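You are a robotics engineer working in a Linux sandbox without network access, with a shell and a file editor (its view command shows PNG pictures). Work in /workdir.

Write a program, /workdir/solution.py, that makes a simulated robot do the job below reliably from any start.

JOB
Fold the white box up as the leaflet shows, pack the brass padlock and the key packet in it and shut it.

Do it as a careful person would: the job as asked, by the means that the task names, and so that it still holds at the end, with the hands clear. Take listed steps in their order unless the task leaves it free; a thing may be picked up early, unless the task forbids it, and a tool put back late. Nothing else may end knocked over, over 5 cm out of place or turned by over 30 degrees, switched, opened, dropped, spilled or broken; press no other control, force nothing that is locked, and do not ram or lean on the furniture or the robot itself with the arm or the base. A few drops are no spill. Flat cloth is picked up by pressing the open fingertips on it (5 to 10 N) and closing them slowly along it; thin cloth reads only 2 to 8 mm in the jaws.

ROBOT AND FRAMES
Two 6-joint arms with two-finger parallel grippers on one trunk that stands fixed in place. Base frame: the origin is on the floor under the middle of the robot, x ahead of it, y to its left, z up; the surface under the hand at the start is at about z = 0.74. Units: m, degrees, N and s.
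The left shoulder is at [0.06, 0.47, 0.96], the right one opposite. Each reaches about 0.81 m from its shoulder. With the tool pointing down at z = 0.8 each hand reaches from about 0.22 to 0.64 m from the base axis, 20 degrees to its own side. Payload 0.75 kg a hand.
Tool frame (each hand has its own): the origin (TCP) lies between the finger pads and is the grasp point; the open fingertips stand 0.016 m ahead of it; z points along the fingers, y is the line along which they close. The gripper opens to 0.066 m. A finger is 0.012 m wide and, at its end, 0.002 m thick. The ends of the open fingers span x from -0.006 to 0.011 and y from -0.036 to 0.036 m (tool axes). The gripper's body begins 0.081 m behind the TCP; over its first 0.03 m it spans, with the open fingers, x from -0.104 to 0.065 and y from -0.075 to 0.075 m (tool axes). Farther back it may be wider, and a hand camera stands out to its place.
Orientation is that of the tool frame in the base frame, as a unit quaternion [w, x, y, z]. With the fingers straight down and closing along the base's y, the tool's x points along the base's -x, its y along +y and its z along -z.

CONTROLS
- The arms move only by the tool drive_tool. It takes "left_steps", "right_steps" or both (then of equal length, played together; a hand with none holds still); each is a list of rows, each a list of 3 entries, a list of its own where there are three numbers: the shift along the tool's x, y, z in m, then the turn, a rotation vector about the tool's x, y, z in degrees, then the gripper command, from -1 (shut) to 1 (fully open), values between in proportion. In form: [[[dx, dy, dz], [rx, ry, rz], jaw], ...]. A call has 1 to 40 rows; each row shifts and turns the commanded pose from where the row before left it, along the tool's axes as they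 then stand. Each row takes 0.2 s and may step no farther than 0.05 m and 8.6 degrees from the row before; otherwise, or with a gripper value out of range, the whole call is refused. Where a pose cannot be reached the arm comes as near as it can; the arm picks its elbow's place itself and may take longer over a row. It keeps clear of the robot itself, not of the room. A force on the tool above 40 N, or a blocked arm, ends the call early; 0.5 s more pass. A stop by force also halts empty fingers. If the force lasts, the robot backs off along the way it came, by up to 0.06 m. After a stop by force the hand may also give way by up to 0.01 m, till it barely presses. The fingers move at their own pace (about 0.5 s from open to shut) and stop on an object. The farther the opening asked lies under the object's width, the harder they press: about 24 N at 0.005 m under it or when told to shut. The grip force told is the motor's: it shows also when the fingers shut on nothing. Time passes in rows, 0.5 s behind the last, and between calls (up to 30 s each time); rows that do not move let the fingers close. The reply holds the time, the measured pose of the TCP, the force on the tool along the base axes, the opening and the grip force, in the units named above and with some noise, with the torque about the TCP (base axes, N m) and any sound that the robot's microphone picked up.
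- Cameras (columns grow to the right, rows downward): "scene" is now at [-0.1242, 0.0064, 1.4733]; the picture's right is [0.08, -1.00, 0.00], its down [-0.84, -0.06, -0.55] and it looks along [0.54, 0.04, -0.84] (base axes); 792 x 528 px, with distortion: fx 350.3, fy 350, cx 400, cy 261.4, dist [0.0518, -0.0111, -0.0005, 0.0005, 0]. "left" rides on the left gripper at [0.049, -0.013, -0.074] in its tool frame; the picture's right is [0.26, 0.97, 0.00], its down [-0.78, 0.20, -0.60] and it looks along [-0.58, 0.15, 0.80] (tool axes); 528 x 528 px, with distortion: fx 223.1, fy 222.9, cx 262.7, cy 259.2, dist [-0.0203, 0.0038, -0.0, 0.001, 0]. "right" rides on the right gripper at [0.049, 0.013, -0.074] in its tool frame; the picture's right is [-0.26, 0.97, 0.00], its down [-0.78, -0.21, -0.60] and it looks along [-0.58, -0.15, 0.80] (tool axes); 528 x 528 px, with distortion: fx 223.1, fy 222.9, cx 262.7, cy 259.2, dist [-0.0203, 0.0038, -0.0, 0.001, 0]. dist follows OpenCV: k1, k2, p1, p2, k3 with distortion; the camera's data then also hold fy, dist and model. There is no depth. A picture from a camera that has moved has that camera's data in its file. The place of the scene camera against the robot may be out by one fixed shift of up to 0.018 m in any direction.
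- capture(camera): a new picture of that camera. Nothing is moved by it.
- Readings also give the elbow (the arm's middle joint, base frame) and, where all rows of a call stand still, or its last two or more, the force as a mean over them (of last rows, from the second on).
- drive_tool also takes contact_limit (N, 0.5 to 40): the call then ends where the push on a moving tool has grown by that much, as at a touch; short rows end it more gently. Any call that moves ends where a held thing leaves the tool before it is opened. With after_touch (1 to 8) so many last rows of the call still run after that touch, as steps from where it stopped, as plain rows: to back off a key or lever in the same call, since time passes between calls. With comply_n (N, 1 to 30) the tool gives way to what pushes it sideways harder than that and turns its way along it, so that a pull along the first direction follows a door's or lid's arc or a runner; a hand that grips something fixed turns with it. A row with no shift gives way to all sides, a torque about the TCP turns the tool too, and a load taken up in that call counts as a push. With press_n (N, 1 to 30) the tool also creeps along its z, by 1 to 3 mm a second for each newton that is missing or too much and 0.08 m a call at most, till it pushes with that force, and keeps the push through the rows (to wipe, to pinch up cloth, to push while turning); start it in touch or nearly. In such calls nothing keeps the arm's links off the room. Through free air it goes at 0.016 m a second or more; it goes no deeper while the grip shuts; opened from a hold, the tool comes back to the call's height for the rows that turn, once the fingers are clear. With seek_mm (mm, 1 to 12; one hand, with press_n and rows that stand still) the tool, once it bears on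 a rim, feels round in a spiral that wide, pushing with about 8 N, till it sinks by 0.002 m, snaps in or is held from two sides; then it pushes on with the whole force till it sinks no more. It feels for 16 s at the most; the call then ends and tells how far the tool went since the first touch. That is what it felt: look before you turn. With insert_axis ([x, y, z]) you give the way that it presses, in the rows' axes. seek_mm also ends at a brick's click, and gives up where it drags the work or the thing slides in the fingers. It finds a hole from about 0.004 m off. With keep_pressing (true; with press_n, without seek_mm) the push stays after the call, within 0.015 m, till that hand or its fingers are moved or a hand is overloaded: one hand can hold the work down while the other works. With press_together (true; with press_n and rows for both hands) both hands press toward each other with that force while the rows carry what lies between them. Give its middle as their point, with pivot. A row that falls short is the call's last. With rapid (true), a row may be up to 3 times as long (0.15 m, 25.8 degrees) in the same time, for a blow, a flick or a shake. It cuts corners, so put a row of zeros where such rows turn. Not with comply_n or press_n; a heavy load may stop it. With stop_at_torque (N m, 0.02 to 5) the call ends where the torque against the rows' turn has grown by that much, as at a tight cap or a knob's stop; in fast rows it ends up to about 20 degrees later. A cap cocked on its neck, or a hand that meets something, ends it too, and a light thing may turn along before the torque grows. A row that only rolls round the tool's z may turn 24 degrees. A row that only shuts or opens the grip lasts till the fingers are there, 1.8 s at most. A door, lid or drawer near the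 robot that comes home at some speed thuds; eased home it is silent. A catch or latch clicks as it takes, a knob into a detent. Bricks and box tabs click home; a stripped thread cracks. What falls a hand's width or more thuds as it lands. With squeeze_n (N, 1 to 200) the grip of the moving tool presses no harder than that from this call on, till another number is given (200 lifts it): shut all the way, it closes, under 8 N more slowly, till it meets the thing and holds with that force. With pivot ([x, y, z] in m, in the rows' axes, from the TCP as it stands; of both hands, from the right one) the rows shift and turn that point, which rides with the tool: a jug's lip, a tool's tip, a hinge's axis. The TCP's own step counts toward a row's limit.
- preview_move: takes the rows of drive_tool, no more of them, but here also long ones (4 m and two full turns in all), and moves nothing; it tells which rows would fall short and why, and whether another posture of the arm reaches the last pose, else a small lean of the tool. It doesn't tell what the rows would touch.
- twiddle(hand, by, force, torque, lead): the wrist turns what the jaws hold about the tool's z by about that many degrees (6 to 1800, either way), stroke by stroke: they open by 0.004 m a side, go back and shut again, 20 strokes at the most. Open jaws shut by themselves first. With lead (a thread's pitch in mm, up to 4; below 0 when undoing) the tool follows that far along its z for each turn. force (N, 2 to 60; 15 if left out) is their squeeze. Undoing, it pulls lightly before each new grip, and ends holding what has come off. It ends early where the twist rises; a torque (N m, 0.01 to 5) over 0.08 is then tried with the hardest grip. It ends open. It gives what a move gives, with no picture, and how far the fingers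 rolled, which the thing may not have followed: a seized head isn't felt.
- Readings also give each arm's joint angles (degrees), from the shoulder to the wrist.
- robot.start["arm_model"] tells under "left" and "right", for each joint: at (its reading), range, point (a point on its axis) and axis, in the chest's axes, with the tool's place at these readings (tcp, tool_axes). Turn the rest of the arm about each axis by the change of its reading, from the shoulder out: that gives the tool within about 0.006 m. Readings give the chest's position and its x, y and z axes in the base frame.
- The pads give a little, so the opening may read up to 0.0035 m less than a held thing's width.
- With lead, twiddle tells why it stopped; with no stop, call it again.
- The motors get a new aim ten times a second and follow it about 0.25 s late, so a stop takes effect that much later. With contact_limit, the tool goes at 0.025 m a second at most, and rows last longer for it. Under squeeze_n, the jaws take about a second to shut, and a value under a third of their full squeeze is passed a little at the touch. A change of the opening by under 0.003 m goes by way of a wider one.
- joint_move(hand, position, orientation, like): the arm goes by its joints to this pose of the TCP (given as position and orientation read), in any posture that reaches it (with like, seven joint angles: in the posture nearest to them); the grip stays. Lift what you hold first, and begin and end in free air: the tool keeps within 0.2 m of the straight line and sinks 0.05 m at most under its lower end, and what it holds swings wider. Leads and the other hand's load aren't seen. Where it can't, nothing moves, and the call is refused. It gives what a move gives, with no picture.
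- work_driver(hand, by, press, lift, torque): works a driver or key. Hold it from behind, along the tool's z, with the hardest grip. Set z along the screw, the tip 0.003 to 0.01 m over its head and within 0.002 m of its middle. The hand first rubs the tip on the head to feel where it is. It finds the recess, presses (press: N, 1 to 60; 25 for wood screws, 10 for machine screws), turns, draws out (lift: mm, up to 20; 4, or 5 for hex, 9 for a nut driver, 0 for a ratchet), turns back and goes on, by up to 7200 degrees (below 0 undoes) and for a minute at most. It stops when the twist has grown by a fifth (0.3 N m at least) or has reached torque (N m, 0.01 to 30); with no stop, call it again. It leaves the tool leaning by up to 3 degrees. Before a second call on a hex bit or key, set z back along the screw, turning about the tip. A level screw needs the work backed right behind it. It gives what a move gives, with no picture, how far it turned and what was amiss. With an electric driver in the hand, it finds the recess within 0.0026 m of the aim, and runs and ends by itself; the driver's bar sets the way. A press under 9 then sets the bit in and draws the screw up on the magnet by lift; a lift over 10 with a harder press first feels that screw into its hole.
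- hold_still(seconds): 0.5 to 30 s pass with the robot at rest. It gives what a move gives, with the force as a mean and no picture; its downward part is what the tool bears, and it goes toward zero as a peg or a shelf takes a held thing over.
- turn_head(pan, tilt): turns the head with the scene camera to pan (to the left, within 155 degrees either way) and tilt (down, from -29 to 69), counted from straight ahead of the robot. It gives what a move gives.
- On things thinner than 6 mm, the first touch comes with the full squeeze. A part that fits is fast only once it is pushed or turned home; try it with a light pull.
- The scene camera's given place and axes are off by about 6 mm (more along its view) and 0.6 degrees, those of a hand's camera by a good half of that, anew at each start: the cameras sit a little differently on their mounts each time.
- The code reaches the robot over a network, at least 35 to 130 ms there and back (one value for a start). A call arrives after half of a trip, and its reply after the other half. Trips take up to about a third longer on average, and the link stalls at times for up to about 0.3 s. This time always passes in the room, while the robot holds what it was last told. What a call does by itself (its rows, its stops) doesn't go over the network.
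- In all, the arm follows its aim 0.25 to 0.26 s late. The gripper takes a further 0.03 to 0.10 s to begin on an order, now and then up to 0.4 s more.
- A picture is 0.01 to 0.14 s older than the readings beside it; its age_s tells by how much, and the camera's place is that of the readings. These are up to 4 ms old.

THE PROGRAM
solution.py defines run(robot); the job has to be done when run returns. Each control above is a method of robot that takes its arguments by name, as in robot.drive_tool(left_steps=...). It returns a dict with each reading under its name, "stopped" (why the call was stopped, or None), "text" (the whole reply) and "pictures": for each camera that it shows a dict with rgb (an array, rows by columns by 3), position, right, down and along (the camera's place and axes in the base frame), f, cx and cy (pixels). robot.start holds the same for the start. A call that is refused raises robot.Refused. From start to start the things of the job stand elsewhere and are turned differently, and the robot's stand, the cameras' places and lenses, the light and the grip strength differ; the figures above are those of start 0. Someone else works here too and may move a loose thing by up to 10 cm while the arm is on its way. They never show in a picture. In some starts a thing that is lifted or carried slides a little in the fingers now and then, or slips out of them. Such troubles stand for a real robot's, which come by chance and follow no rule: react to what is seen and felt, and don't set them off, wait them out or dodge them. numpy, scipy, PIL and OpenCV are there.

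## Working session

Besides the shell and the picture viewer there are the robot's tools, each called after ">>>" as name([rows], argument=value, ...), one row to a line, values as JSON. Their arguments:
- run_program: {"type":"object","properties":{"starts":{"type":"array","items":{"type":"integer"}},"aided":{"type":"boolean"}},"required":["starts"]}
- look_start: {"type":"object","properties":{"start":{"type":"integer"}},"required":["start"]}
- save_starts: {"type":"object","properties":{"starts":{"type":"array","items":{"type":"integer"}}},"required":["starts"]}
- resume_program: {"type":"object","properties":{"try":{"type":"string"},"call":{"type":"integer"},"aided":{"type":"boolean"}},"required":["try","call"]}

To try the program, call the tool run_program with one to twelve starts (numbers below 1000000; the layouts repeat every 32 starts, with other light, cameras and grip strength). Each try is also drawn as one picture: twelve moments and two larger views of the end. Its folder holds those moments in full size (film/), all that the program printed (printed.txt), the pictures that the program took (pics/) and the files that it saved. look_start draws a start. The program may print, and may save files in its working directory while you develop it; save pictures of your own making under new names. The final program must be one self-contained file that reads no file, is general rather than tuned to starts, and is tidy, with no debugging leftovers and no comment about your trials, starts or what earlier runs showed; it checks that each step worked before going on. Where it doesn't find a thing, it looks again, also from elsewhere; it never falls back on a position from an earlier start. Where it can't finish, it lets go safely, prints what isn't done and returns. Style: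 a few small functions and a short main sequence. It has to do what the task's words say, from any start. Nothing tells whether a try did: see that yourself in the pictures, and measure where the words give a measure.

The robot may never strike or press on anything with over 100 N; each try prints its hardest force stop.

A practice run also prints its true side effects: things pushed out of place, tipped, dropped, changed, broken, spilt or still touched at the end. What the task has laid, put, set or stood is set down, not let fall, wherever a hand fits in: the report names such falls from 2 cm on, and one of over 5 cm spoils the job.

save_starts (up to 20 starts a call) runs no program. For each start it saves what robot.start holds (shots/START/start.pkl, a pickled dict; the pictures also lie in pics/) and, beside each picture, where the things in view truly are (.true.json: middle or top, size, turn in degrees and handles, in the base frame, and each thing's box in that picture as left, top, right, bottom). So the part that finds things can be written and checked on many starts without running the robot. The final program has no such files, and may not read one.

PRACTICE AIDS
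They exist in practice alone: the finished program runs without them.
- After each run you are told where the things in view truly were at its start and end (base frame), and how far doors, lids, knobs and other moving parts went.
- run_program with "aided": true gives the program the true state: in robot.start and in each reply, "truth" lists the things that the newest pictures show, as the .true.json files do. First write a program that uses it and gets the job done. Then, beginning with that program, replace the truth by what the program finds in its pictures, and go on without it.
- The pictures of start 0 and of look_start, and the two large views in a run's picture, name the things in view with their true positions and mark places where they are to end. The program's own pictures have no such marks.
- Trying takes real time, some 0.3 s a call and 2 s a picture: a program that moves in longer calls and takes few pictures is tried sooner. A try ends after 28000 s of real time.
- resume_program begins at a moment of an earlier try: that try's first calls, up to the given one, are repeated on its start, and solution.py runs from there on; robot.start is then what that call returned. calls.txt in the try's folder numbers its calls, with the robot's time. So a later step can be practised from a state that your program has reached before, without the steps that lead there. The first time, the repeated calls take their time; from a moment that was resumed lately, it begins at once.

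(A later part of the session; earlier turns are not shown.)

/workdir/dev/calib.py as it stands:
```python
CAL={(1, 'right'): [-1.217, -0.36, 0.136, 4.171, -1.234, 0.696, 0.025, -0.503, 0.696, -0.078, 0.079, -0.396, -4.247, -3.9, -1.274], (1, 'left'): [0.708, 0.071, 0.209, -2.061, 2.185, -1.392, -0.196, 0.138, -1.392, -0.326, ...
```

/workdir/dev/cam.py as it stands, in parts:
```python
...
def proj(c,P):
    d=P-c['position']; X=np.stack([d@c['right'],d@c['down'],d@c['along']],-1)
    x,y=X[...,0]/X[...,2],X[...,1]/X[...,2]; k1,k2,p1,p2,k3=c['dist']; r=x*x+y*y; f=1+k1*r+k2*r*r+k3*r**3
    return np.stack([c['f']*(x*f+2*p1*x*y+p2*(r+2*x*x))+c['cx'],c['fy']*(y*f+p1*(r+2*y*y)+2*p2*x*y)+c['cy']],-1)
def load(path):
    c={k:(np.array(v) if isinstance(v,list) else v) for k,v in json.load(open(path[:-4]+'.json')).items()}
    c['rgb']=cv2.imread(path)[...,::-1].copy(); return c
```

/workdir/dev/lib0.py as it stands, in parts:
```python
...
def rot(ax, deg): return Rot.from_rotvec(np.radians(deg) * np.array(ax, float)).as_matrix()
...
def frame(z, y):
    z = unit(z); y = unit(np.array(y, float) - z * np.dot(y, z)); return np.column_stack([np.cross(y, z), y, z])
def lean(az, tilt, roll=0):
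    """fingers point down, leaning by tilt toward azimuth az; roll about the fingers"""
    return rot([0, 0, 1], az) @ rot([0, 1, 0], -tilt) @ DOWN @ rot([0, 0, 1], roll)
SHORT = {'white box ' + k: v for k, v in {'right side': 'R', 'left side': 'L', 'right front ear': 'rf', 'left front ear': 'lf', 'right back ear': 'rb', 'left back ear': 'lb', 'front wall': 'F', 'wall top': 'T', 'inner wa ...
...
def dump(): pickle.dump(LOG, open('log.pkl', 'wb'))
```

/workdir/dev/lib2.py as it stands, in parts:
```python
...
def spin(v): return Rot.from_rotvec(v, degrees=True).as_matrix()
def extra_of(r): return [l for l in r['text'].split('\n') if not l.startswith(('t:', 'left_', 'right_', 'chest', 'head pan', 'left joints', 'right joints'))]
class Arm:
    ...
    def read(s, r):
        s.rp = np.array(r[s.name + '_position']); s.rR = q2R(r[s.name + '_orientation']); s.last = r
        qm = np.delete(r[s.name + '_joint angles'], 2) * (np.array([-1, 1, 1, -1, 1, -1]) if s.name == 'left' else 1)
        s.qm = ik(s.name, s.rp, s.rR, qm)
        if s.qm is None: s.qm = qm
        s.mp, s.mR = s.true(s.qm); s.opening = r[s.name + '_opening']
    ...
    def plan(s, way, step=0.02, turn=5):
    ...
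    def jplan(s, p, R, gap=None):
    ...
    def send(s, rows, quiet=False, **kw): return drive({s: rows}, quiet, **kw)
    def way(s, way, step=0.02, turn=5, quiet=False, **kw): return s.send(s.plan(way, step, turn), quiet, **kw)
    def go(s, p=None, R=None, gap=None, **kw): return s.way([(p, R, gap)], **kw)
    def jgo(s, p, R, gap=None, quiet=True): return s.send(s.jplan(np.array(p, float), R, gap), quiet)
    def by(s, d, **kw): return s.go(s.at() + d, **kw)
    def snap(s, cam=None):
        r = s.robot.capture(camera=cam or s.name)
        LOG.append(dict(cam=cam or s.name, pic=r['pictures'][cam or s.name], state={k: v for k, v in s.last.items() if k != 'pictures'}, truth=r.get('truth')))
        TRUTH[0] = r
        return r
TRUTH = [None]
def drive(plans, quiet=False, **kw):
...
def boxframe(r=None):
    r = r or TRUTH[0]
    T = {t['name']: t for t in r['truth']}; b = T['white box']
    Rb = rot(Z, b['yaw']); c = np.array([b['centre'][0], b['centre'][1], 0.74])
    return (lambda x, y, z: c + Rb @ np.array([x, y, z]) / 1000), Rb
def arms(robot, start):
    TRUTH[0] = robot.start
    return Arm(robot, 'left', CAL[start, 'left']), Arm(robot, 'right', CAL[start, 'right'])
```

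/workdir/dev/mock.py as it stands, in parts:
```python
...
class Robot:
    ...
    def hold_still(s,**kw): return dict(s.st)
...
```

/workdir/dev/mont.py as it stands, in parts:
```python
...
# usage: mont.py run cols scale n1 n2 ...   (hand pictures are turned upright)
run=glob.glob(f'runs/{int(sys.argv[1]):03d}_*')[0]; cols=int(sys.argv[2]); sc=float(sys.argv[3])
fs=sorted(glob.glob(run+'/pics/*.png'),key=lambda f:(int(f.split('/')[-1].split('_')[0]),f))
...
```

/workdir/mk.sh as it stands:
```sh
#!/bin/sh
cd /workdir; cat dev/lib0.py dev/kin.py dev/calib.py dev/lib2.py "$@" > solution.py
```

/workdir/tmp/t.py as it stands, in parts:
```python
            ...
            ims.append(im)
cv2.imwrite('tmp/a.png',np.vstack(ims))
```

```bash
cd /workdir; cat >> dev/lib2.py <<'E'
def ang(k):
    T = {SHORT.get(t['name']): t for t in TRUTH[0]['truth']}
    return T[k]['now'] if k in T else np.nan
def park(L, R):
    drive({L: L.jplan(np.array([0.33, 0.4, 0.98]), lean(0, 0)), R: R.jplan(np.array([0.25, -0.55, 0.98]), lean(0, 0))}, True)
    R.snap('scene')
E
cat > dev/e7.py <<'E'
def run(robot):
    L, R = arms(robot, 23)
    park(L, R)
    for sq, press in ((4, 12), (8, 15), (2, 8)):
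        print('squeeze', sq)
        B, Rb = boxframe()
        out = Rb[:, 1]; ax = np.cross(out, Z)
        R.side = 1; R.tip = np.array([0.004, 0, 0.0163])
        R0 = frame(-Z, -out)
        T = lambda a: rot(ax, a) @ R0
        R.jgo(B(0, 248, 40), T(-3), 0.060)
        R.go(B(0, 248, 8), step=0.01)
        R.go(B(0, 248, 3 - press), step=0.004)
        R.gap = 0.0535
        R.send([r[:2] + [0.3] for r in R.plan([(B(0, 248, 3 - press),)] * 5)], squeeze_n=sq)
        for a in (0, 3, 6, 10, 15, 20, 30):
            R.send([r[:2] + [0.3] for r in R.plan([(None, T(a))])])
            if ang('flap') < a - 8: break
        R.go(None, None, 0.066, squeeze_n=200)
        R.by([0, 0, 0.05])
        if ang('flap') > 5: break
    R.snap()
    dump()
E
./mk.sh dev/e7.py; python3 dev/mock.py 23
```

```text
ok rows 146
left [-45. -12.  86.  -2.  79. -45.] [-13.   2. 115.  -0.  92. -11.]
right [-20. -26.  57. -33.  45. -25.] [ 51.  46. 127.   2.  95.  51.]
```

>>> run_program(starts=[23], aided=true)

```text
start 23: the program ran to its end; ended at 45 s after 33 calls; force stops 3, the hardest at 49 N; side effects: none; picture: runs/017_start23/film.png
truly, at the start (base frame, m): white box middle [0.424, -0.049, 0.741], turned -173.0 degrees; brass padlock middle [0.382, 0.335, 0.748], turned -17.0 degrees; white box inside top [0.424, -0.051, 0.743], turned -173.0 degrees; key packet middle [0.422, 0.204, 0.748], turned -35.0 degrees; white box right side middle [0.312, -0.062, 0.741], turned to -0.0 degrees (shut 90.0, open 0.0); white box right front ear middle [0.3, 0.034, 0.741], turned to -0.0 degrees (shut 90.0, open 0.0); white box right back ear middle [0.323, -0.159, 0.741], turned to 0.0 degrees (shut 90.0, open 0.0); white box front wall middle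 [0.413, 0.048, 0.741], turned to -0.0 degrees (shut 90.0, open 0.0); white box back wall middle [0.436, -0.147, 0.741], turned to -0.0 degrees (shut 90.0, open 0.0); white box wall top middle [0.409, 0.078, 0.741], turned to -0.0 degrees (shut 90.0, open 0.0); white box inner wall middle [0.406, 0.107, 0.741], turned to -0.0 degrees (shut 90.0, open 0.0); white box left side middle [0.536, -0.036, 0.741], turned to -0.0 degrees (shut 90.0, open 0.0); white box right lid wing middle [0.345, -0.254, 0.741], turned to 0.0 degrees (shut 90.0, open 0.0); white box left front ear middle [0.525, 0.061, 0.741], turned to -0.0 degrees (shut 90.0, open 0.0); white box lid middle [0.446, -0.239, 0.741], turned to -0.0 degrees (shut 90.0, open 0.0); white box left back ear middle [0.548, -0.133, 0.741], turned to 0.0 degrees (shut 90.0, open 0.0)
truly, at the end (base frame, m): white box middle [0.433, -0.035, 0.742], turned -173.0 degrees; brass padlock middle [0.382, 0.335, 0.748], turned -17.0 degrees; white box inside top [0.433, -0.037, 0.743], turned -173.0 degrees; key packet middle [0.422, 0.204, 0.748], turned -35.0 degrees; white box lid flap middle [0.466, -0.313, 0.742], turned to 1.3 degrees (shut 90.0, open 0.0); white box lid middle [0.455, -0.225, 0.741], turned to 0.0 degrees (shut 90.0, open 0.0); white box right lid wing middle [0.355, -0.241, 0.742], turned to 0.3 degrees (shut 90.0, open 0.0); white box left lid wing middle [0.557, -0.216, 0.742], turned to 0.2 degrees (shut 90.0, open 0.0); white box back wall middle [0.444, -0.133, 0.742], turned to -0.0 degrees (shut 90.0, open 0.0); white box right back ear middle [0.332, -0.146, 0.742], turned to 0.1 degrees (shut 90.0, open 0.0); white box left back ear middle [0.557, -0.119, 0.742], turned to 0.1 degrees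 (shut 90.0, open 0.0); white box right side middle [0.32, -0.049, 0.742], turned to 0.0 degrees (shut 90.0, open 0.0); white box left side middle [0.545, -0.022, 0.742], turned to 0.0 degrees (shut 90.0, open 0.0); lever key middle [0.365, 0.627, 0.781], turned -90.0 degrees; leaflet middle [0.711, -0.072, 0.873], turned -95.0 degrees; cover screw middle [0.363, 0.657, 0.765], turned 90.0 degrees
truly, parts that move: white box right side turns from 90 (shut) to 0 (open) degrees: -0 at the start, -0 to -0 on the way, 0 at the end; white box right front ear turns from 90 (shut) to 0 (open) degrees: -0 at the start, -0 to -0 on the way, -0 at the end; white box right back ear turns from 90 (shut) to 0 (open) degrees: 0 at the start, 0 to 0.1 on the way, 0.1 at the end; white box front wall turns from 90 (shut) to 0 (open) degrees: -0 at the start, -0 to -0 on the way, -0 at the end; white box back wall turns from 90 (shut) to 0 (open) degrees: -0 at the start, -0.1 to -0 on the way, -0 at the end; white box wall top turns from 90 (shut) to 0 (open) degrees: -0 at the start, -0 to -0 on the way, -0 at the end; white box inner wall turns from 90 (shut) to 0 (open) degrees: -0 at the start, -0 to -0 on the way, -0 at the end; white box left side turns from 90 (shut) to 0 (open) degrees: -0 at the start, -0 to -0 on the way, 0 at the end
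043, 0.742] -173.0 t0 flap=1.4 stops so far: 3, the hardest at 49 N stopped in row 4 (right hand): the force on the tool passed its limit at 49 N (the readings are from after the stop); the commanded pose is now the measured one
r [ 465 -294  744] err [ 0.7 -5.5 -0.1] F[-10  -5   7] g44.5 box [0.43, -0.043, 0.741] -173.0 t0 flap=1.4 stops so far: 3, the hardest at 49 N
r [ 465 -294  744] err [ 0.8 -6.4 -0.3] F[-9 -4  5] g42.9 box [0.43, -0.043, 0.741] -173.0 t0 flap=1.3 stops so far: 3, the hardest at 49 N
r [ 465 -294  744] err [ 1.  -6.4  0.1] F[-9 -4  5] g43.1 box [0.43, -0.044, 0.741] -173.0 t0 flap=1.3 stops so far: 3, the hardest at 49 N
r [ 465 -294  744] err [ 0.9 -6.5  0.1] F[-10  -5   4] g43.1 box [0.43, -0.044, 0.741] -173.0 t0 flap=1.3 stops so far: 3, the hardest at 49 N
r [ 465 -294  744] err [ 2.1 -1.3 -0.5] F[10  4 -3] g65.6 box [0.431, -0.039, 0.742] -173.0 t0 flap=1.3 stops so far: 3, the hardest at 49 N
r [ 465 -294  794] err [-2.  -0.4 -4. ] F[ 1  0 -9] g65.7 box [0.431, -0.039, 0.742] -173.0 t0 flap=1.3 stops so far: 3, the hardest at 49 N
squeeze 2
r [ 461 -285  780] err [-0.2  0.3 -1.7] F[2 1 4] g59.9 box [0.431, -0.039, 0.742] -173.0 t0 flap=1.3 stops so far: 3, the hardest at 49 N
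r [ 461 -285  748] err [-1.   0.  -2.5] F[0 0 3] g59.9 box [0.431, -0.039, 0.742] -173.0 t0 flap=1.3 stops so far: 3, the hardest at 49 N
r [ 461 -285  735] err [0.5 0.3 8.8] F[-14  -4  26] g60.0 box [0.431, -0.039, 0.742] -173.0 t0 flap=1.3 stops so far: 3, the hardest at 49 N
r [ 461 -285  735] err [ 1.9 -4.5  8.2] F[-16  -8  23] g55.0 box [0.431, -0.039, 0.742] -173.0 t0 flap=1.3 stops so far: 3, the hardest at 49 N
r [ 461 -285  735] err [ 3.  -4.   8.1] F[-7 -4 21] g50.4 box [0.431, -0.039, 0.742] -173.0 t0 flap=1.4 stops so far: 3, the hardest at 49 N
r [ 461 -285  735] err [ 3.2 -3.8  8. ] F[-10  -4  18] g42.3 box [0.431, -0.038, 0.742] -173.0 t0 flap=1.3 stops so far: 3, the hardest at 49 N
r [ 461 -285  735] err [ 3.4 -3.2  8. ] F[-12  -5  18] g42.6 box [0.431, -0.038, 0.742] -173.0 t0 flap=1.3 stops so far: 3, the hardest at 49 N
r [ 461 -285  735] err [ 3.5 -3.5  8.3] F[-11  -4  16] g42.2 box [0.431, -0.038, 0.742] -173.0 t0 flap=1.3 stops so far: 3, the hardest at 49 N
r [ 461 -285  735] err [ 5.6 -0.4  8.2] F[7 3 6] g65.2 box [0.433, -0.035, 0.742] -173.0 t0 flap=1.3 stops so far: 3, the hardest at 49 N
r [ 461 -285  785] err [-3.5 -0.9 -2.9] F[ 0  1 -7] g66.2 box [0.433, -0.035, 0.742] -173.0 t0 flap=1.3 stops so far: 3, the hardest at 49 N
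```

```bash
cd /workdir; cut -c1-150 runs/017*/printed.txt | head -20; sed -i "s/'left joints', 'right joints'))\]/'left joints', 'right joints', 'stops so far'))]/" dev/lib2.py
```

```text
squeeze 4
r [ 454 -295  748] err [-3.3  4.8 -0.2] F[-2  0  8] g60.1 box [0.424, -0.049, 0.741] -173.0 t0 
r [ 454 -295  731] err [ 0.2  5.4 16.2] F[0 0 5] g59.7 box [0.426, -0.049, 0.742] -173.0 t0  stops so far: 1, the hardest at 40 N stopped in row 5 (ri
r [ 454 -295  731] err [ 6.4 -8.2 15. ] F[-9 -4 37] g44.4 box [0.429, -0.047, 0.742] -173.0 t0  stops so far: 1, the hardest at 40 N
r [ 454 -295  731] err [ 6. -8. 12.] F[-18  -6  28] g44.4 box [0.429, -0.047, 0.742] -173.0 t0  stops so far: 1, the hardest at 40 N
r [ 454 -295  731] err [ 6.  -7.8 12. ] F[-15  -7  25] g42.9 box [0.429, -0.047, 0.742] -173.0 t0 flap=1.9 stops so far: 1, the hardest at 40 N
r [ 454 -295  731] err [ 5.8 -7.9 12. ] F[-14  -7  24] g42.6 box [0.429, -0.047, 0.742] -173.0 t0 flap=1.9 stops so far: 1, the hardest at 40 N
r [ 454 -295  731] err [ 6.1 -7.9 12.1] F[-13  -7  24] g42.2 box [0.429, -0.047, 0.742] -173.0 t0 flap=1.9 stops so far: 1, the hardest at 40 N
r [ 454 -295  731] err [ 7.7 -4.  12.2] F[ 4  1 16] g64.4 box [0.43, -0.043, 0.742] -173.0 t0 flap=1.4 stops so far: 1, the hardest at 40 N
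r [ 454 -295  781] err [-2.4 -3.1 -4.8] F[ 0  0 -6] g66.1 box [0.43, -0.043, 0.742] -173.0 t0 flap=1.4 stops so far: 1, the hardest at 40 N
squeeze 8
r [ 460 -289  780] err [-0.3 -0.5 -2.4] F[11  4 -3] g60.1 box [0.43, -0.043, 0.742] -173.0 t0 flap=1.4 stops so far: 1, the hardest at 40 N
r [ 460 -289  748] err [-1.4  0.4 -1.9] F[0 1 4] g60.1 box [0.43, -0.043, 0.742] -173.0 t0 flap=1.4 stops so far: 1, the hardest at 40 N
r [ 460 -289  728] err [ 1.3  0.7 15.9] F[-1  0  2] g60.0 box [0.43, -0.043, 0.742] -173.0 t0 flap=1.4 stops so far: 2, the hardest at 40 N stopped in
r [ 460 -289  728] err [ 4.6 -5.3 15.6] F[-2 -1  3] g52.6 box [0.43, -0.043, 0.742] -173.0 t0 flap=1.4 stops so far: 3, the hardest at 49 N stopped in
r [ 465 -294  744] err [ 0.7 -5.5 -0.1] F[-10  -5   7] g44.5 box [0.43, -0.043, 0.741] -173.0 t0 flap=1.4 stops so far: 3, the hardest at 49 N
r [ 465 -294  744] err [ 0.8 -6.4 -0.3] F[-9 -4  5] g42.9 box [0.43, -0.043, 0.741] -173.0 t0 flap=1.3 stops so far: 3, the hardest at 49 N
r [ 465 -294  744] err [ 1.  -6.4  0.1] F[-9 -4  5] g43.1 box [0.43, -0.044, 0.741] -173.0 t0 flap=1.3 stops so far: 3, the hardest at 49 N
r [ 465 -294  744] err [ 0.9 -6.5  0.1] F[-10  -5   4] g43.1 box [0.43, -0.044, 0.741] -173.0 t0 flap=1.3 stops so far: 3, the hardest at 49 N
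r [ 465 -294  744] err [ 2.1 -1.3 -0.5] F[10  4 -3] g65.6 box [0.431, -0.039, 0.742] -173.0 t0 flap=1.3 stops so far: 3, the hardest at 49 N
```

```bash
cd /workdir; cat > dev/e7.py <<'E'
def run(robot):
    L, R = arms(robot, 23)
    park(L, R)
    B, Rb = boxframe()
    out = Rb[:, 1]; ax = np.cross(out, Z)
    R.side = 1; R.tip = np.array([0.004, 0, 0.0163])
    R0 = frame(-Z, -out)
    T = lambda a: rot(ax, a) @ R0
    R.jgo(B(0, 244, 40), T(-3), 0.064)
    R.go(B(0, 244, 8), step=0.01); R.go(); R.snap()
    R.go(B(0, 244, -2), step=0.004); R.snap()
    for g in (60, 56, 52):
        R.go(None, None, g / 1000); print('   grip', R.last['right_finger_force']); R.snap()
    for a in (0, 3, 6, 10, 15):
        R.go(None, T(a)); print('   grip', R.last['right_finger_force']); R.snap()
    R.go(None, None, 0.066)
    R.by([0, 0, 0.05])
    dump()
E
./mk.sh dev/e7.py; python3 dev/mock.py 23
```

```text
ok rows 75
left [-45. -12.  86.  -2.  79. -45.] [-13.   2. 115.  -0.  92. -11.]
right [-20. -26.  57. -21.  47. -25.] [ 51.  40. 127.   1.  95.  51.]
```

>>> run_program(starts=[23], aided=true)

```text
start 23: the program ran to its end; ended at 24 s after 26 calls; force stops 0; side effects: none; picture: runs/018_start23/film.png
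truly, at the start (base frame, m): white box middle [0.424, -0.049, 0.741], turned -173.0 degrees; brass padlock middle [0.382, 0.335, 0.748], turned -17.0 degrees; white box inside top [0.424, -0.051, 0.743], turned -173.0 degrees; key packet middle [0.422, 0.204, 0.748], turned -35.0 degrees; white box right side middle [0.312, -0.062, 0.741], turned to -0.0 degrees (shut 90.0, open 0.0); white box right front ear middle [0.3, 0.034, 0.741], turned to -0.0 degrees (shut 90.0, open 0.0); white box right back ear middle [0.323, -0.159, 0.741], turned to 0.0 degrees (shut 90.0, open 0.0); white box front wall middle [0.413, 0.048, 0.741], turned to -0.0 degrees (shut 90.0, open 0.0); white box back wall middle [0.436, -0.147, 0.741], turned to -0.0 degrees (shut 90.0, open 0.0); white box wall top middle [0.409, 0.078, 0.741], turned to -0.0 degrees (shut 90.0, open 0.0); white box inner wall middle [0.406, 0.107, 0.741], turned to -0.0 degrees (shut 90.0, open 0.0); white box left side middle [0.536, -0.036, 0.741], turned to -0.0 degrees (shut 90.0, open 0.0); white box right lid wing middle [0.345, -0.254, 0.741], turned to 0.0 degrees (shut 90.0, open 0.0); white box left front ear middle [0.525, 0.061, 0.741], turned to -0.0 degrees (shut 90.0, open 0.0); white box lid middle [0.446, -0.239, 0.741], turned to -0.0 degrees (shut 90.0, open 0.0); white box left back ear middle [0.548, -0.133, 0.741], turned to 0.0 degrees (shut 90.0, open 0.0)
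truly, at the end (base frame, m): white box middle [0.424, -0.044, 0.742], turned -173.0 degrees; brass padlock middle [0.382, 0.335, 0.748], turned -17.0 degrees; white box inside top [0.424, -0.045, 0.743], turned -173.0 degrees; key packet middle [0.422, 0.204, 0.748], turned -35.0 degrees; white box lid flap middle [0.459, -0.321, 0.742], turned to 1.4 degrees (shut 90.0, open 0.0); white box lid middle [0.448, -0.233, 0.742], turned to 0.0 degrees (shut 90.0, open 0.0); white box right lid wing middle [0.347, -0.249, 0.742], turned to 0.2 degrees (shut 90.0, open 0.0); white box left lid wing middle [0.549, -0.224, 0.742], turned to 0.2 degrees (shut 90.0, open 0.0); white box back wall middle [0.436, -0.141, 0.742], turned to -0.0 degrees (shut 90.0, open 0.0); white box right back ear middle [0.324, -0.154, 0.742], turned to -0.0 degrees (shut 90.0, open 0.0); white box left back ear middle [0.548, -0.126, 0.742], turned to -0.0 degrees (shut 90.0, open 0.0); white box right side middle [0.312, -0.058, 0.742], turned to -0.0 degrees (shut 90.0, open 0.0); white box left side middle [0.536, -0.029, 0.742], turned to 0.0 degrees (shut 90.0, open 0.0); lever key middle [0.365, 0.627, 0.781], turned -90.0 degrees; cover screw middle [0.363, 0.657, 0.765], turned 90.0 degrees; leaflet middle [0.711, -0.072, 0.873], turned -95.0 degrees
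truly, parts that move: white box right side turns from 90 (shut) to 0 (open) degrees: -0 at the start, -0 to -0 on the way, -0 at the end; white box right front ear turns from 90 (shut) to 0 (open) degrees: -0 at the start, -0 to -0 on the way, -0 at the end; white box right back ear turns from 90 (shut) to 0 (open) degrees: 0 at the start, 0 to 0 on the way, -0 at the end; white box front wall turns from 90 (shut) to 0 (open) degrees: -0 at the start, -0 to -0 on the way, -0 at the end; white box back wall turns from 90 (shut) to 0 (open) degrees: -0 at the start, -0.1 to -0 on the way, -0 at the end; white box wall top turns from 90 (shut) to 0 (open) degrees: -0 at the start, -0 to -0 on the way, -0 at the end; white box inner wall turns from 90 (shut) to 0 (open) degrees: -0 at the start, -0 to -0 on the way, -0 at the end; white box left side turns from 90 (shut) to 0 (open) degrees: -0 at the start, -0 to -0 on the way, 0 at the end
r [ 454 -291  748] err [-2.6  6.1 -1.6] F[2 1 4] g66.0 box [0.424, -0.049, 0.741] -173.0 t0 
r [ 454 -291  748] err [-2.7  5.9 -1.9] F[1 1 4] g66.0 box [0.424, -0.049, 0.741] -173.0 t0 
r [ 454 -291  738] err [-1.7  5.9  7.1] F[-11  -4  23] g66.0 box [0.424, -0.049, 0.741] -173.0 t0 
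r [ 454 -291  738] err [0.8 0.7 6.7] F[-18  -8  24] g60.5 box [0.424, -0.049, 0.741] -173.0 t0 
   grip 0.9
r [ 454 -291  738] err [ 1.7 -2.6  6.1] F[-16  -8  20] g57.1 box [0.424, -0.049, 0.741] -173.0 t0 
   grip 1.4
r [ 454 -291  738] err [ 2.3 -6.4  5.3] F[-14  -9  21] g53.2 box [0.424, -0.049, 0.741] -173.0 t0 
   grip 3.0
r [ 454 -291  738] err [ 3.4 -5.1  5.1] F[-11  -7  18] g52.5 box [0.424, -0.048, 0.742] -173.0 t0 flap=1.8
   grip 0.4
r [ 454 -291  738] err [ 3.6 -5.3  5.1] F[-11  -9  15] g51.1 box [0.424, -0.048, 0.742] -173.0 t0 flap=1.5
   grip 0.1
r [ 454 -291  738] err [ 3.6 -5.   5.3] F[-10  -8  14] g51.3 box [0.424, -0.048, 0.742] -173.0 t0 flap=1.5
   grip 0.1
r [ 454 -291  738] err [ 3.7 -5.1  5.3] F[-10  -8  14] g50.7 box [0.424, -0.048, 0.742] -173.0 t0 flap=1.5
   grip 0.1
r [ 454 -291  738] err [ 3.5 -5.1  5.3] F[-10  -9  13] g50.6 box [0.424, -0.048, 0.742] -173.0 t0 flap=1.5
   grip 0.1
r [ 454 -291  738] err [ 5.2 -0.7  5.2] F[8 4 4] g64.7 box [0.424, -0.044, 0.742] -173.0 t0 flap=1.5
r [ 454 -291  788] err [-3.   1.5 -3.8] F[ 0  0 -7] g65.8 box [0.424, -0.044, 0.742] -173.0 t0 flap=1.4
```

```bash
cd /workdir; cat > dev/tips.py <<'E'
import sys, cv2, numpy as np, glob
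# tips.py run [x0 x1 y0 y1 scale cols]: crops round the fingertips, upright
run=glob.glob(f'runs/{int(sys.argv[1]):03d}_*')[0]
x0,x1,y0,y1,sc,cols=map(int,sys.argv[2:8]); cam=sys.argv[8] if len(sys.argv)>8 else 'right'
fs=sorted(glob.glob(run+f'/pics/*{cam}.png'))[1:]
if len(sys.argv)>9: fs=fs[int(sys.argv[9]):int(sys.argv[10])]
ims=[]
for f in fs:
    im=cv2.rotate(cv2.imread(f),cv2.ROTATE_180)[y0:y1,x0:x1]; im=cv2.resize(im,None,fx=sc,fy=sc,interpolation=cv2.INTER_CUBIC)
    cv2.putText(im,f.split('/')[-1][:-4],(3,15),0,0.5,(0,255,255),1); ims.append(im)
while len(ims)%cols: ims.append(ims[0]*0)
cv2.imwrite('tmp/a.png',np.vstack([np.hstack(ims[i:i+cols]) for i in range(0,len(ims),cols)]))
E
python3 dev/tips.py 18 150 390 190 330 2 3
```

```text
(no output)
```

View /workdir/tmp/a.png

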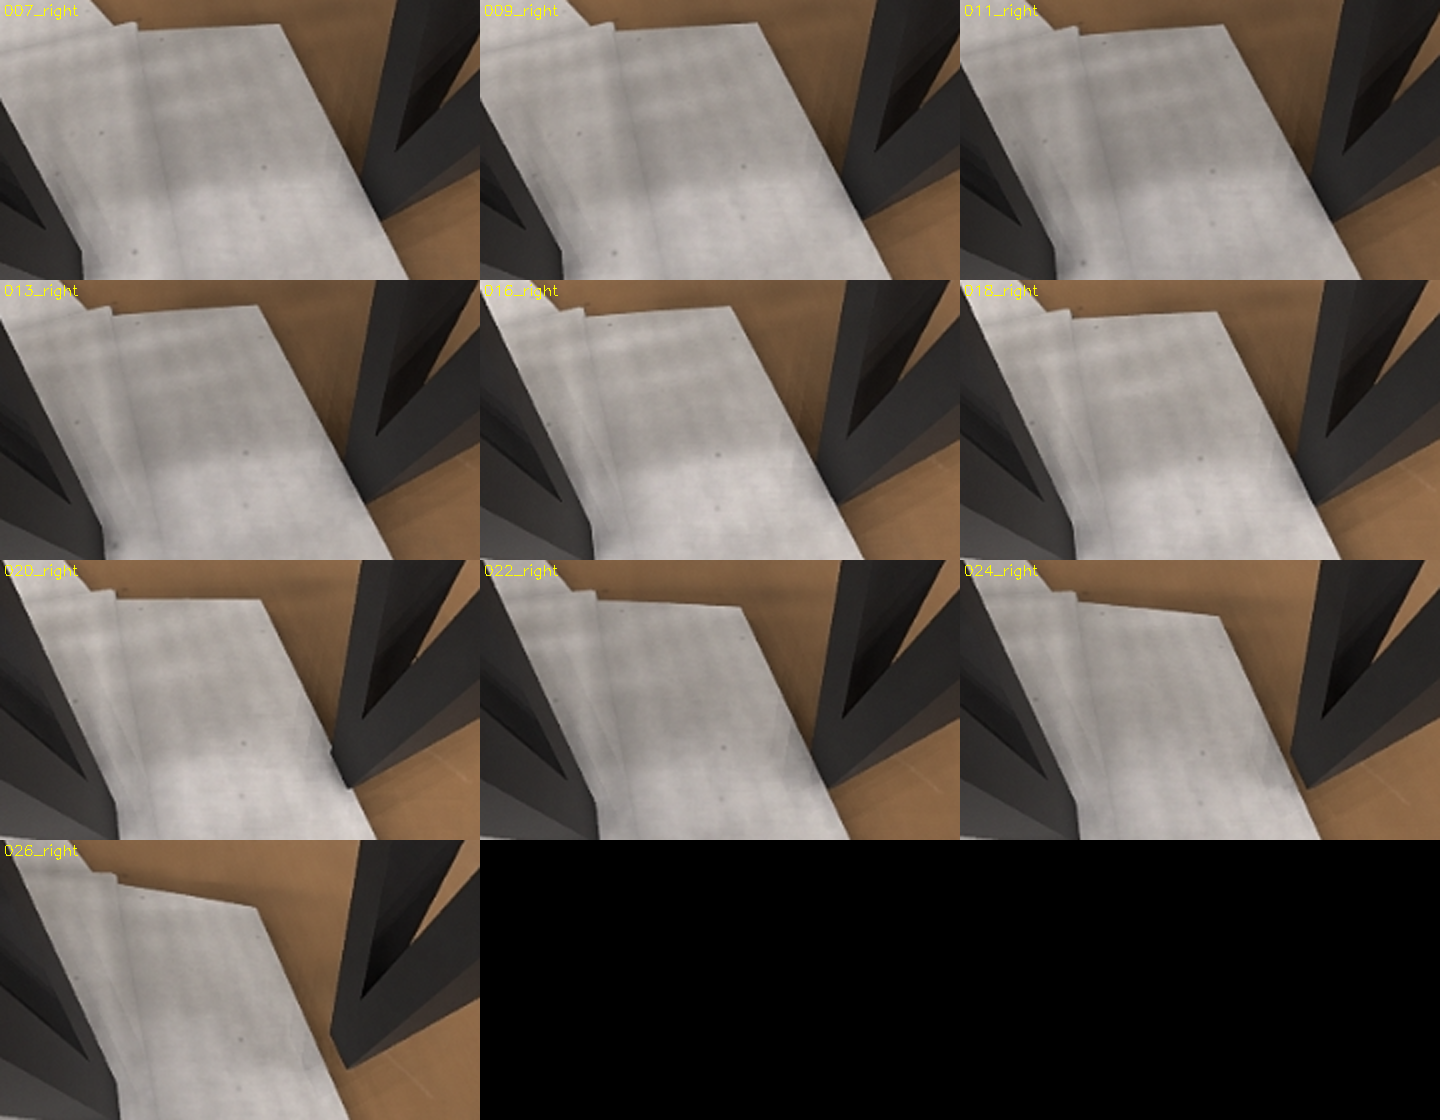

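```bash
cd /workdir; cat > dev/e8.py <<'E'
def run(robot):
    L, R = arms(robot, 23)
    park(L, R)
    B, Rb = boxframe()
    L.jgo(B(-20, -35, 50), lean(-55, 40), 0.0)
    L.tip = np.array([0.0089, 0, 0.0165]) if L.R[2, 0] < 0 else np.array([-0.0012, 0, 0.0161])
    L.go(B(-20, -35, 8), quiet=True); L.go(B(-20, -35, -8), step=0.004)
    for tilt, over, n in ((6, 7, 5), (6, 13, 5), (12, 13, 3), (3, 18, 8)):
        print('tilt', tilt, over, n)
        B, Rb = boxframe()
        out = Rb[:, 0]; ax = np.cross(out, Z)
        R.side = 1; R.tip = np.array([0.004, 0, 0.0163])
        T = lambda a: rot(ax, a - tilt) @ frame(-Z, out)
        arc = lambda a, r: B(86.5 + r * np.cos(np.radians(a)) + 2 * np.sin(np.radians(a)), 40, 1.5 + r * np.sin(np.radians(a)) - 2 * np.cos(np.radians(a)))
        R.jgo(B(146, 40, 30), T(0), 0.066)
        R.go(B(146, 40, 4), step=0.01, quiet=True)
        R.go(B(146, 40, -1.5), step=0.004)
        R.go(B(139.5 - over, 40, -1.5), step=0.003)
        R.way([(arc(a, 53 - over), T(a)) for a in np.linspace(0, 24, n + 1)[1:]], turn=8.1)
        R.snap()
        if ang('R') > 10:
            R.way([(arc(a, 53 - over), T(a)) for a in (30, 35, 40)])
            R.snap()
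            R.go(arc(40, 60)); R.snap()
            break
        R.go(B(146, 40, 40), quiet=True)
    dump()
E
./mk.sh dev/e8.py; python3 dev/mock.py 23
```

```text
ok rows 175
left [-50. -12.  83. -25.  10. -45.] [-13.  51. 115.  -0.  92.  30.]
right [-20. -26.  57. -19.  41. -59.] [ 60.  54. 127.  11.  95.  51.]
```

>>> run_program(starts=[23], aided=true)

```text
start 23: the program ran to its end; ended at 50 s after 33 calls; force stops 0; side effects: pk box is still touched; picture: runs/019_start23/film.png
truly, at the start (base frame, m): white box middle [0.424, -0.049, 0.741], turned -173.0 degrees; brass padlock middle [0.382, 0.335, 0.748], turned -17.0 degrees; white box inside top [0.424, -0.051, 0.743], turned -173.0 degrees; key packet middle [0.422, 0.204, 0.748], turned -35.0 degrees; white box right side middle [0.312, -0.062, 0.741], turned to -0.0 degrees (shut 90.0, open 0.0); white box right front ear middle [0.3, 0.034, 0.741], turned to -0.0 degrees (shut 90.0, open 0.0); white box right back ear middle [0.323, -0.159, 0.741], turned to 0.0 degrees (shut 90.0, open 0.0); white box front wall middle [0.413, 0.048, 0.741], turned to -0.0 degrees (shut 90.0, open 0.0); white box back wall middle [0.436, -0.147, 0.741], turned to -0.0 degrees (shut 90.0, open 0.0); white box wall top middle [0.409, 0.078, 0.741], turned to -0.0 degrees (shut 90.0, open 0.0); white box inner wall middle [0.406, 0.107, 0.741], turned to -0.0 degrees (shut 90.0, open 0.0); white box left side middle [0.536, -0.036, 0.741], turned to -0.0 degrees (shut 90.0, open 0.0); white box right lid wing middle [0.345, -0.254, 0.741], turned to 0.0 degrees (shut 90.0, open 0.0); white box left front ear middle [0.525, 0.061, 0.741], turned to -0.0 degrees (shut 90.0,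 open 0.0); white box lid middle [0.446, -0.239, 0.741], turned to -0.0 degrees (shut 90.0, open 0.0); white box left back ear middle [0.548, -0.133, 0.741], turned to 0.0 degrees (shut 90.0, open 0.0)
truly, at the end (base frame, m): white box middle [0.443, -0.051, 0.741], turned -172.0 degrees; brass padlock middle [0.382, 0.335, 0.748], turned -17.0 degrees; white box inside top [0.443, -0.052, 0.743], turned -172.0 degrees; key packet middle [0.422, 0.204, 0.748], turned -35.0 degrees; white box right side middle [0.331, -0.066, 0.742], turned to 0.1 degrees (shut 90.0, open 0.0); white box front wall middle [0.43, 0.047, 0.741], turned to 0.0 degrees (shut 90.0, open 0.0); white box right back ear middle [0.344, -0.163, 0.742], turned to 0.2 degrees (shut 90.0, open 0.0); white box wall top middle [0.426, 0.076, 0.742], turned to 0.0 degrees (shut 90.0, open 0.0); white box left side middle [0.555, -0.036, 0.742], turned to 0.1 degrees (shut 90.0, open 0.0); white box left front ear middle [0.542, 0.061, 0.742], turned to 0.0 degrees (shut 90.0, open 0.0); white box inner wall middle [0.422, 0.105, 0.742], turned to 0.0 degrees (shut 90.0, open 0.0); white box back wall middle [0.456, -0.148, 0.742], turned to 0.0 degrees (shut 90.0, open 0.0); white box right front ear middle [0.318, 0.031, 0.742], turned to 0.0 degrees (shut 90.0, open 0.0); white box right lid wing middle [0.368, -0.257, 0.742], turned to 0.0 degrees (shut 90.0, open 0.0); white box left back ear middle [0.568, -0.132, 0.742], turned to 0.1 degrees (shut 90.0, open 0.0); white box lid middle [0.468, -0.24, 0.742], turned to -0.1 degrees (shut 90.0, open 0.0)
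truly, parts that move: white box right side turns from 90 (shut) to 0 (open) degrees: -0 at the start, -0 to 1.3 on the way, 0.1 at the end; white box right front ear turns from 90 (shut) to 0 (open) degrees: -0 at the start, -0 to -0 on the way, 0 at the end; white box right back ear turns from 90 (shut) to 0 (open) degrees: 0 at the start, 0 to 0.2 on the way, 0.2 at the end; white box front wall turns from 90 (shut) to 0 (open) degrees: -0 at the start, -0 to -0 on the way, 0 at the end; white box back wall turns from 90 (shut) to 0 (open) degrees: -0 at the start, -0 to 0.1 on the way, 0 at the end; white box wall top turns from 90 (shut) to 0 (open) degrees: -0 at the start, -0 to -0 on the way, 0 at the end; white box inner wall turns from 90 (shut) to 0 (open) degrees: -0 at the start, -0 to -0 on the way, 0 at the end; white box left side turns from 90 (shut) to 0 (open) degrees: -0 at the start, -0 to 0.1 on the way, 0.1 at the end
l [440 -12 732] err [ 3.  -7.5 11.2] F[-8  9 16] g0.1 box [0.429, -0.055, 0.741] -174.0 t0 
tilt 6 7 5
r [ 288 -110  738] err [0.7 0.2 0.7] F[-1 -2  9] g66.0 box [0.43, -0.056, 0.741] -174.0 t0 
r [ 301 -109  738] err [-9.6  1.5  0.5] F[-13 -12  10] g66.0 box [0.43, -0.056, 0.741] -174.0 t0 
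r [ 305 -108  758] err [-3.   2.9  4.6] F[-11 -12  10] g64.7 box [0.431, -0.057, 0.741] -173.0 t0 R=1.3
tilt 6 13 5
r [ 291 -114  738] err [-0.1 -0.9  0.7] F[-4 -6 10] g65.9 box [0.431, -0.057, 0.741] -173.0 t0 R=1.3
r [ 310 -112  738] err [-13.2   1.9   0.5] F[-15 -14  13] g65.9 box [0.431, -0.057, 0.741] -173.0 t0 R=1.2
r [ 313 -112  756] err [-6.8  5.7  7.2] F[-15 -13  17] g63.3 box [0.434, -0.055, 0.741] -173.0 t0 
tilt 12 13 3
r [ 294 -112  738] err [-0.3  0.2  0.9] F[-4 -4 11] g66.1 box [0.434, -0.056, 0.741] -173.0 t0 
r [ 313 -110  738] err [-13.5   2.5   0.8] F[-12 -11  10] g66.1 box [0.434, -0.056, 0.741] -173.0 t0 
r [ 316 -110  756] err [-1.9  1.5  0.6] F[-10 -11   6] g65.5 box [0.437, -0.055, 0.741] -172.0 t0 R=0.6
tilt 3 18 8
r [ 298 -115  738] err [0.4 0.1 0.5] F[1 0 8] g66.2 box [0.437, -0.055, 0.741] -172.0 t0 R=0.6
r [ 322 -112  738] err [-13.8   3.5   1.3] F[-15 -14  11] g66.2 box [0.441, -0.052, 0.741] -172.0 t0 R=1.3
r [ 324 -111  754] err [-6.4  6.2 12.1] F[-16 -16  22] g62.7 box [0.443, -0.051, 0.741] -172.0 t0
```

```bash
cd /workdir; grep -A16 "tilt 10" runs/012*/printed.txt | cut -c1-140; python3 dev/tips.py 19 100 420 150 370 2 2
```

```text
tilt 10
r [339 -85 739] err [ 1.  -1.2  1.1] [-1  0  7] box [0.488, -0.052, 0.741] -179.0 t0 
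r [349 -84 740] err [-0.7 -0.3  0.3] [-6 -9  4] box [0.488, -0.052, 0.741] -179.0 t0 
r [357 -84 740] err [-8.2  0.9 -0.3] [-9 -9  6] box [0.488, -0.052, 0.741] -179.0 t0 
r [363 -84 740] err [-13.2   0.9  -0.5] [-14 -15   8] box [0.488, -0.052, 0.741] -179.0 t0 
r [367 -84 740] err [-16.1   2.3  -0.5] [-16 -16  10] box [0.489, -0.051, 0.741] -179.0 t0 
r [367 -84 741] err [-15.1   4.1  -1.4] [-5 -1 -1] box [0.491, -0.049, 0.741] -180.0 t0 
r [367 -84 742] err [-15.1   4.1  -1.9] [-8 -4 -6] box [0.491, -0.049, 0.741] -180.0 t0 R=0.5
r [367 -84 743] err [-15.    3.9  -2.4] [-7 -3 -6] box [0.491, -0.049, 0.741] -180.0 t0 R=0.9
r [367 -84 744] err [-14.2   4.8  -2.9] [ 0  7 -5] box [0.492, -0.049, 0.741] -180.0 t0 R=1.7
r [367 -84 746] err [-14.1   5.2  -4.2] [-2  3 -9] box [0.492, -0.049, 0.741] -180.0 t0 R=2.3
r [367 -84 748] err [-14.   5.  -5.] [-2  5 -9] box [0.492, -0.049, 0.741] -180.0 t0 R=3.5
r [367 -84 752] err [-13.9   4.8  -5.3] [ -2   3 -10] box [0.492, -0.049, 0.741] -180.0 t0 R=7.4
r [367 -84 756] err [-0.5 -2.4 -1.5] [ 3  1 -6] box [0.492, -0.049, 0.741] -180.0 t0 
```

```bash
cd /workdir; cat tmp/top.py; 
```

```text
import pickle, numpy as np, cv2, json
def proj(c,P):
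    d=P-c['position']; X=np.stack([d@c['right'],d@c['down'],d@c['along']],-1)
    x,y=X[...,0]/X[...,2],X[...,1]/X[...,2]; k1,k2,p1,p2,k3=c['dist']; r=x*x+y*y; f=1+k1*r+k2*r*r+k3*r**3
    return np.stack([c['f']*(x*f+2*p1*x*y+p2*(r+2*x*x))+c['cx'],c['fy']*(y*f+p1*(r+2*y*y)+2*p2*x*y)+c['cy']],-1)
ims=[]
for s in range(32):
    d=pickle.load(open(f'shots/{s}/start.pkl','rb')); c=d['pictures']['scene']
    xs=np.arange(0.9,0.1,-0.004); ys=np.arange(0.5,-0.7,-0.004)
    P=np.stack(list(np.meshgrid(xs,ys,indexing='ij'))+[np.full((len(xs),len(ys)),0.74)],-1)
    uv=proj(c,P).astype(np.float32)
    im=cv2.remap(c['rgb'][...,::-1].copy(),uv[...,0],uv[...,1],cv2.INTER_LINEAR)
    for sy in (0.47,-0.47): cv2.circle(im,(int((0.5-sy)/0.004),int((0.9-0.06)/0.004)),int(0.58/0.004),(0,255,0),1)
    cv2.putText(im,str(s),(5,20),0,0.7,(0,255,255),2); ims.append(im)
ims+= [ims[0]*0]*4
cv2.imwrite('tmp/a.png',np.vstack([np.hstack(ims[i*6:i*6+6]) for i in range(6)]))
```

```bash
cd /workdir; cat > tmp/top2.py <<'E'
import sys; sys.path.insert(0,'dev')
from cam import *
ims=[]
for s in map(int,sys.argv[1:]):
    d=pickle.load(open(f'shots/{s}/start.pkl','rb')); c=d['pictures']['scene']
    xs=np.arange(0.85,0.1,-0.002); ys=np.arange(0.5,-0.75,-0.002)
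    P=np.stack(list(np.meshgrid(xs,ys,indexing='ij'))+[np.full((len(xs),len(ys)),0.74)],-1)
    uv=proj(c,P).astype(np.float32)
    im=cv2.remap(c['rgb'][...,::-1].copy(),uv[...,0],uv[...,1],cv2.INTER_LINEAR)
    for x in np.arange(0.2,0.81,0.1): cv2.line(im,(0,int((0.85-x)/0.002)),(999,int((0.85-x)/0.002)),(255,200,0),1); cv2.putText(im,'%.1f'%x,(2,int((0.85-x)/0.002)),0,0.4,(0,255,255))
    for y in np.arange(-0.7,0.5,0.1): cv2.line(im,(int((0.5-y)/0.002),0),(int((0.5-y)/0.002),999),(255,200,0),1); cv2.putText(im,'%.1f'%y,(int((0.5-y)/0.002),370),0,0.4,(0,255,255))
    cv2.putText(im,str(s),(25,20),0,0.7,(0,255,255),2); ims.append(im)
while len(ims)%2: ims.append(ims[0]*0)
cv2.imwrite('tmp/a.png',np.vstack([np.hstack(ims[i:i+2]) for i in range(0,len(ims),2)]))
E
python3 tmp/top2.py 1 23 27 7 29 6
```

```text
(no output)
```

View /workdir/tmp/a.png

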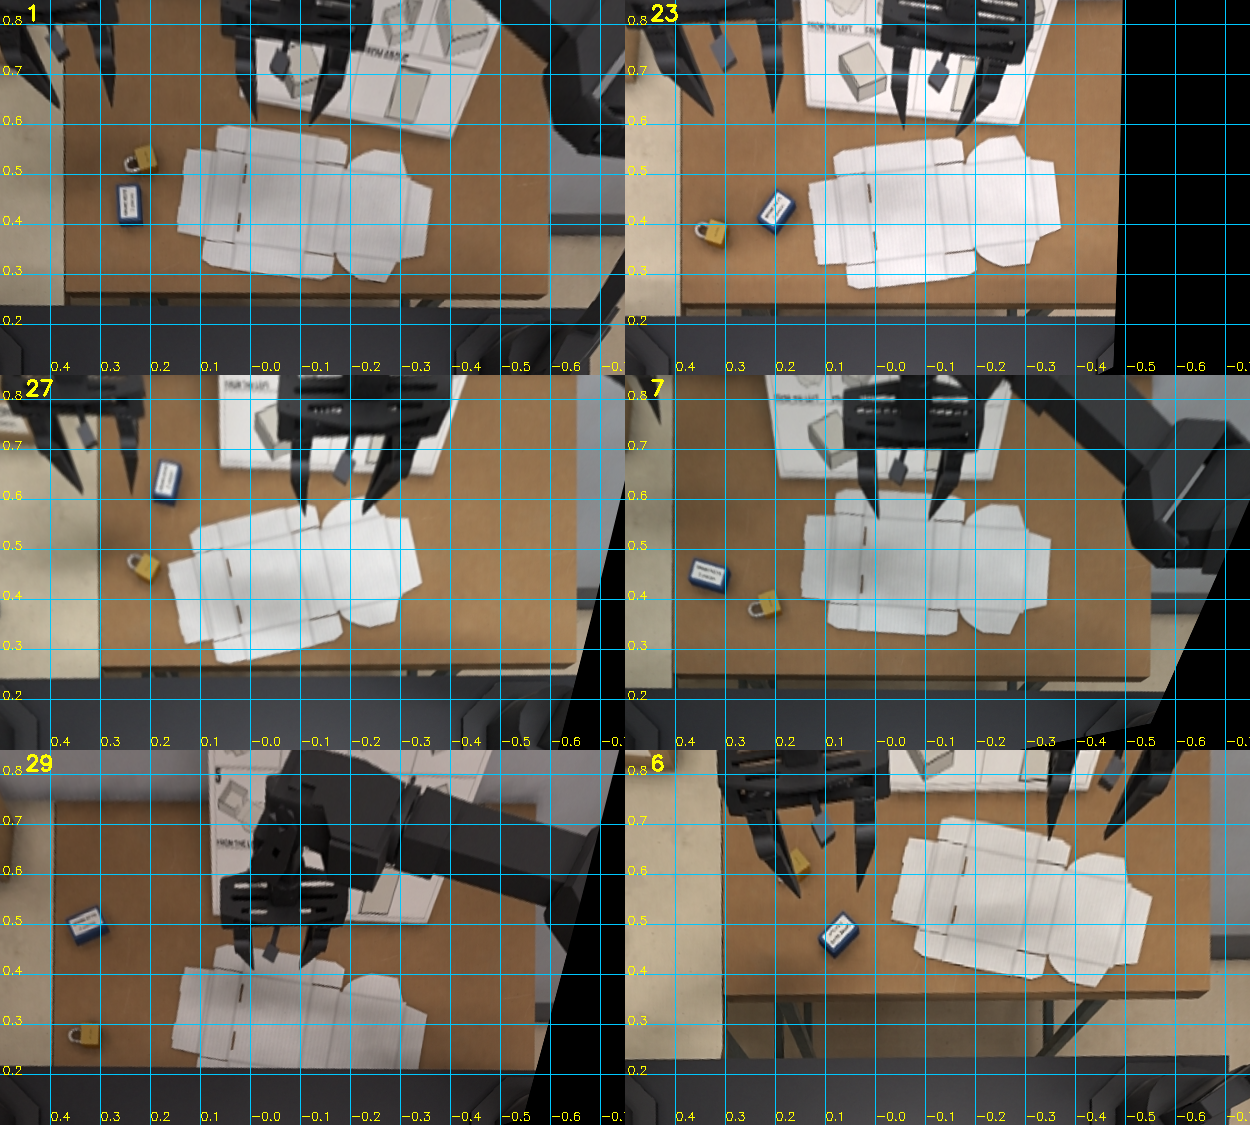

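```bash
cd /workdir; cat > dev/e9.py <<'E'
def run(robot):
    L, R = arms(robot, 1)
    park(L, R)
    B, Rb = boxframe()
    R.jgo(B(0, 100, 40), lean(0, 0, 90), 0.066)
    R.go(B(0, 100, 8), quiet=True); R.go(B(0, 100, -3), step=0.004)
    d = -0.595 - B(0, 257, 0)[1]
    R.by([0, d, 0], step=0.02)
    R.by([0, 0, 0.1])
    R.jgo([0.3, -0.3, 0.95], lean(0, 0)); R.snap('scene')
    B, Rb = boxframe()
    print(B(0, 257, 0))
    out = Rb[:, 1]; ax = np.cross(out, Z)
    T = lambda a: rot(ax, a) @ frame(-out, Z)
    if T(0)[0, 0] < 0: T = lambda a: rot(ax, a) @ frame(-out, -Z)
    arc = lambda a, r: B(0, 257.5 + r * np.cos(np.radians(a)), 1.5 + r * np.sin(np.radians(a)))
    R.jgo(B(0, 330, 80), T(30), 0.03)
    R.go(B(0, 330, 1.5), T(0))
    R.go(arc(0, 18)); R.snap()
    cur = 0
    for a in (10, 20, 30, 45, 60, 90, 110, 130):
        R.send([r[:2] + [-1] for r in R.plan([(None, None, 0.0)] * 3)], quiet=True)
        R.way([(arc(b, 18), T(b)) for b in np.linspace(cur, a, 8)[1:]])
        print('  torque', R.last['right_torque'])
        R.go(None, None, 0.036); R.go()
        cur = max(ang('flap'), 0) if a > 25 else 0
        R.go(arc(cur, 18), T(cur), quiet=True)
    R.go(arc(cur, 70)); R.snap('scene')
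    robot.hold_still(seconds=20); R.go()
    dump()
E
./mk.sh dev/e9.py; python3 dev/mock.py 1
```

```text
numpy/linalg/_linalg.py:2431: RuntimeWarning: invalid value encountered in det
  r = _umath_linalg.det(a, signature=signature)
Traceback (most recent call last):
  File "/workdir/dev/mock.py", line 28, in <module>
    with contextlib.redirect_stdout(io.StringIO()) if len(sys.argv)<3 else contextlib.nullcontext(): G['run'](r)
                                                                                                     ~~~~~~~~^^^
  File "<string>", line 206, in run
  File "<string>", line 142, in go
  File "<string>", line 141, in way
  File "<string>", line 119, in plan
  File "<string>", line 81, in rvec
  File "scipy/spatial/transform/_rotation.pyx", line 1159, in scipy.spatial.transform._rotation.Rotation.from_matrix
numpy.linalg.LinAlgError: SVD did not converge
```

```bash
cd /workdir; sed -i "s/return T\[k\]\['now'\] if k in T else np.nan/return T[k]['now'] if k in T else 0/" dev/lib2.py; sed -e 's/^    print(B(0, 257, 0))/    B0=B; B=lambda x,y,z: B0(x,y,z)+[0,d,0]/' dev/e9.py > tmp/e.py; ./mk.sh tmp/e.py; python3 dev/mock.py 1; ./mk.sh dev/e9.py
```

```text
ok rows 407
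left [-38. -15.  90.   1.  74. -37.] [-15.   8. 118.   2.  82. -12.]
right [ -53.  -27.   60.  -58.   35. -180.] [ 51.  78. 128.  49. 120. 177.]
```

```bash
cd /workdir; python3 - <<'E'
s=open('dev/e9.py').read()
s=s.replace("""    T = lambda a: rot(ax, a) @ frame(-out, Z)
    if T(0)[0, 0] < 0: T = lambda a: rot(ax, a) @ frame(-out, -Z)
""","""    T = lambda a: rot(ax, a) @ rot(Z, -25) @ frame(-out, -Z)
""")
open('dev/e9.py','w').write(s)
E
sed -e 's/^    print(B(0, 257, 0))/    B0=B; B=lambda x,y,z: B0(x,y,z)+[0,d,0]/' dev/e9.py > tmp/e.py; ./mk.sh tmp/e.py; python3 dev/mock.py 1; sed -i 's/frame(-out, -Z)/frame(-out, Z)/' tmp/e.py;  ./mk.sh tmp/e.py; python3 dev/mock.py 1
```

```text
ok rows 408
left [-38. -15.  90.   1.  74. -37.] [-15.   8. 118.   2.  82. -12.]
right [-60. -27.  60. -18. -42. -23.] [ 51.  70. 142. 158. 103. 179.]
ok rows 395
left [-38. -15.  90.   1.  74. -37.] [-15.   8. 118.   2.  82. -12.]
right [ -59.  -27.   60. -121. -101. -153.] [ 51.  70. 140. 133. 104. 129.]
```

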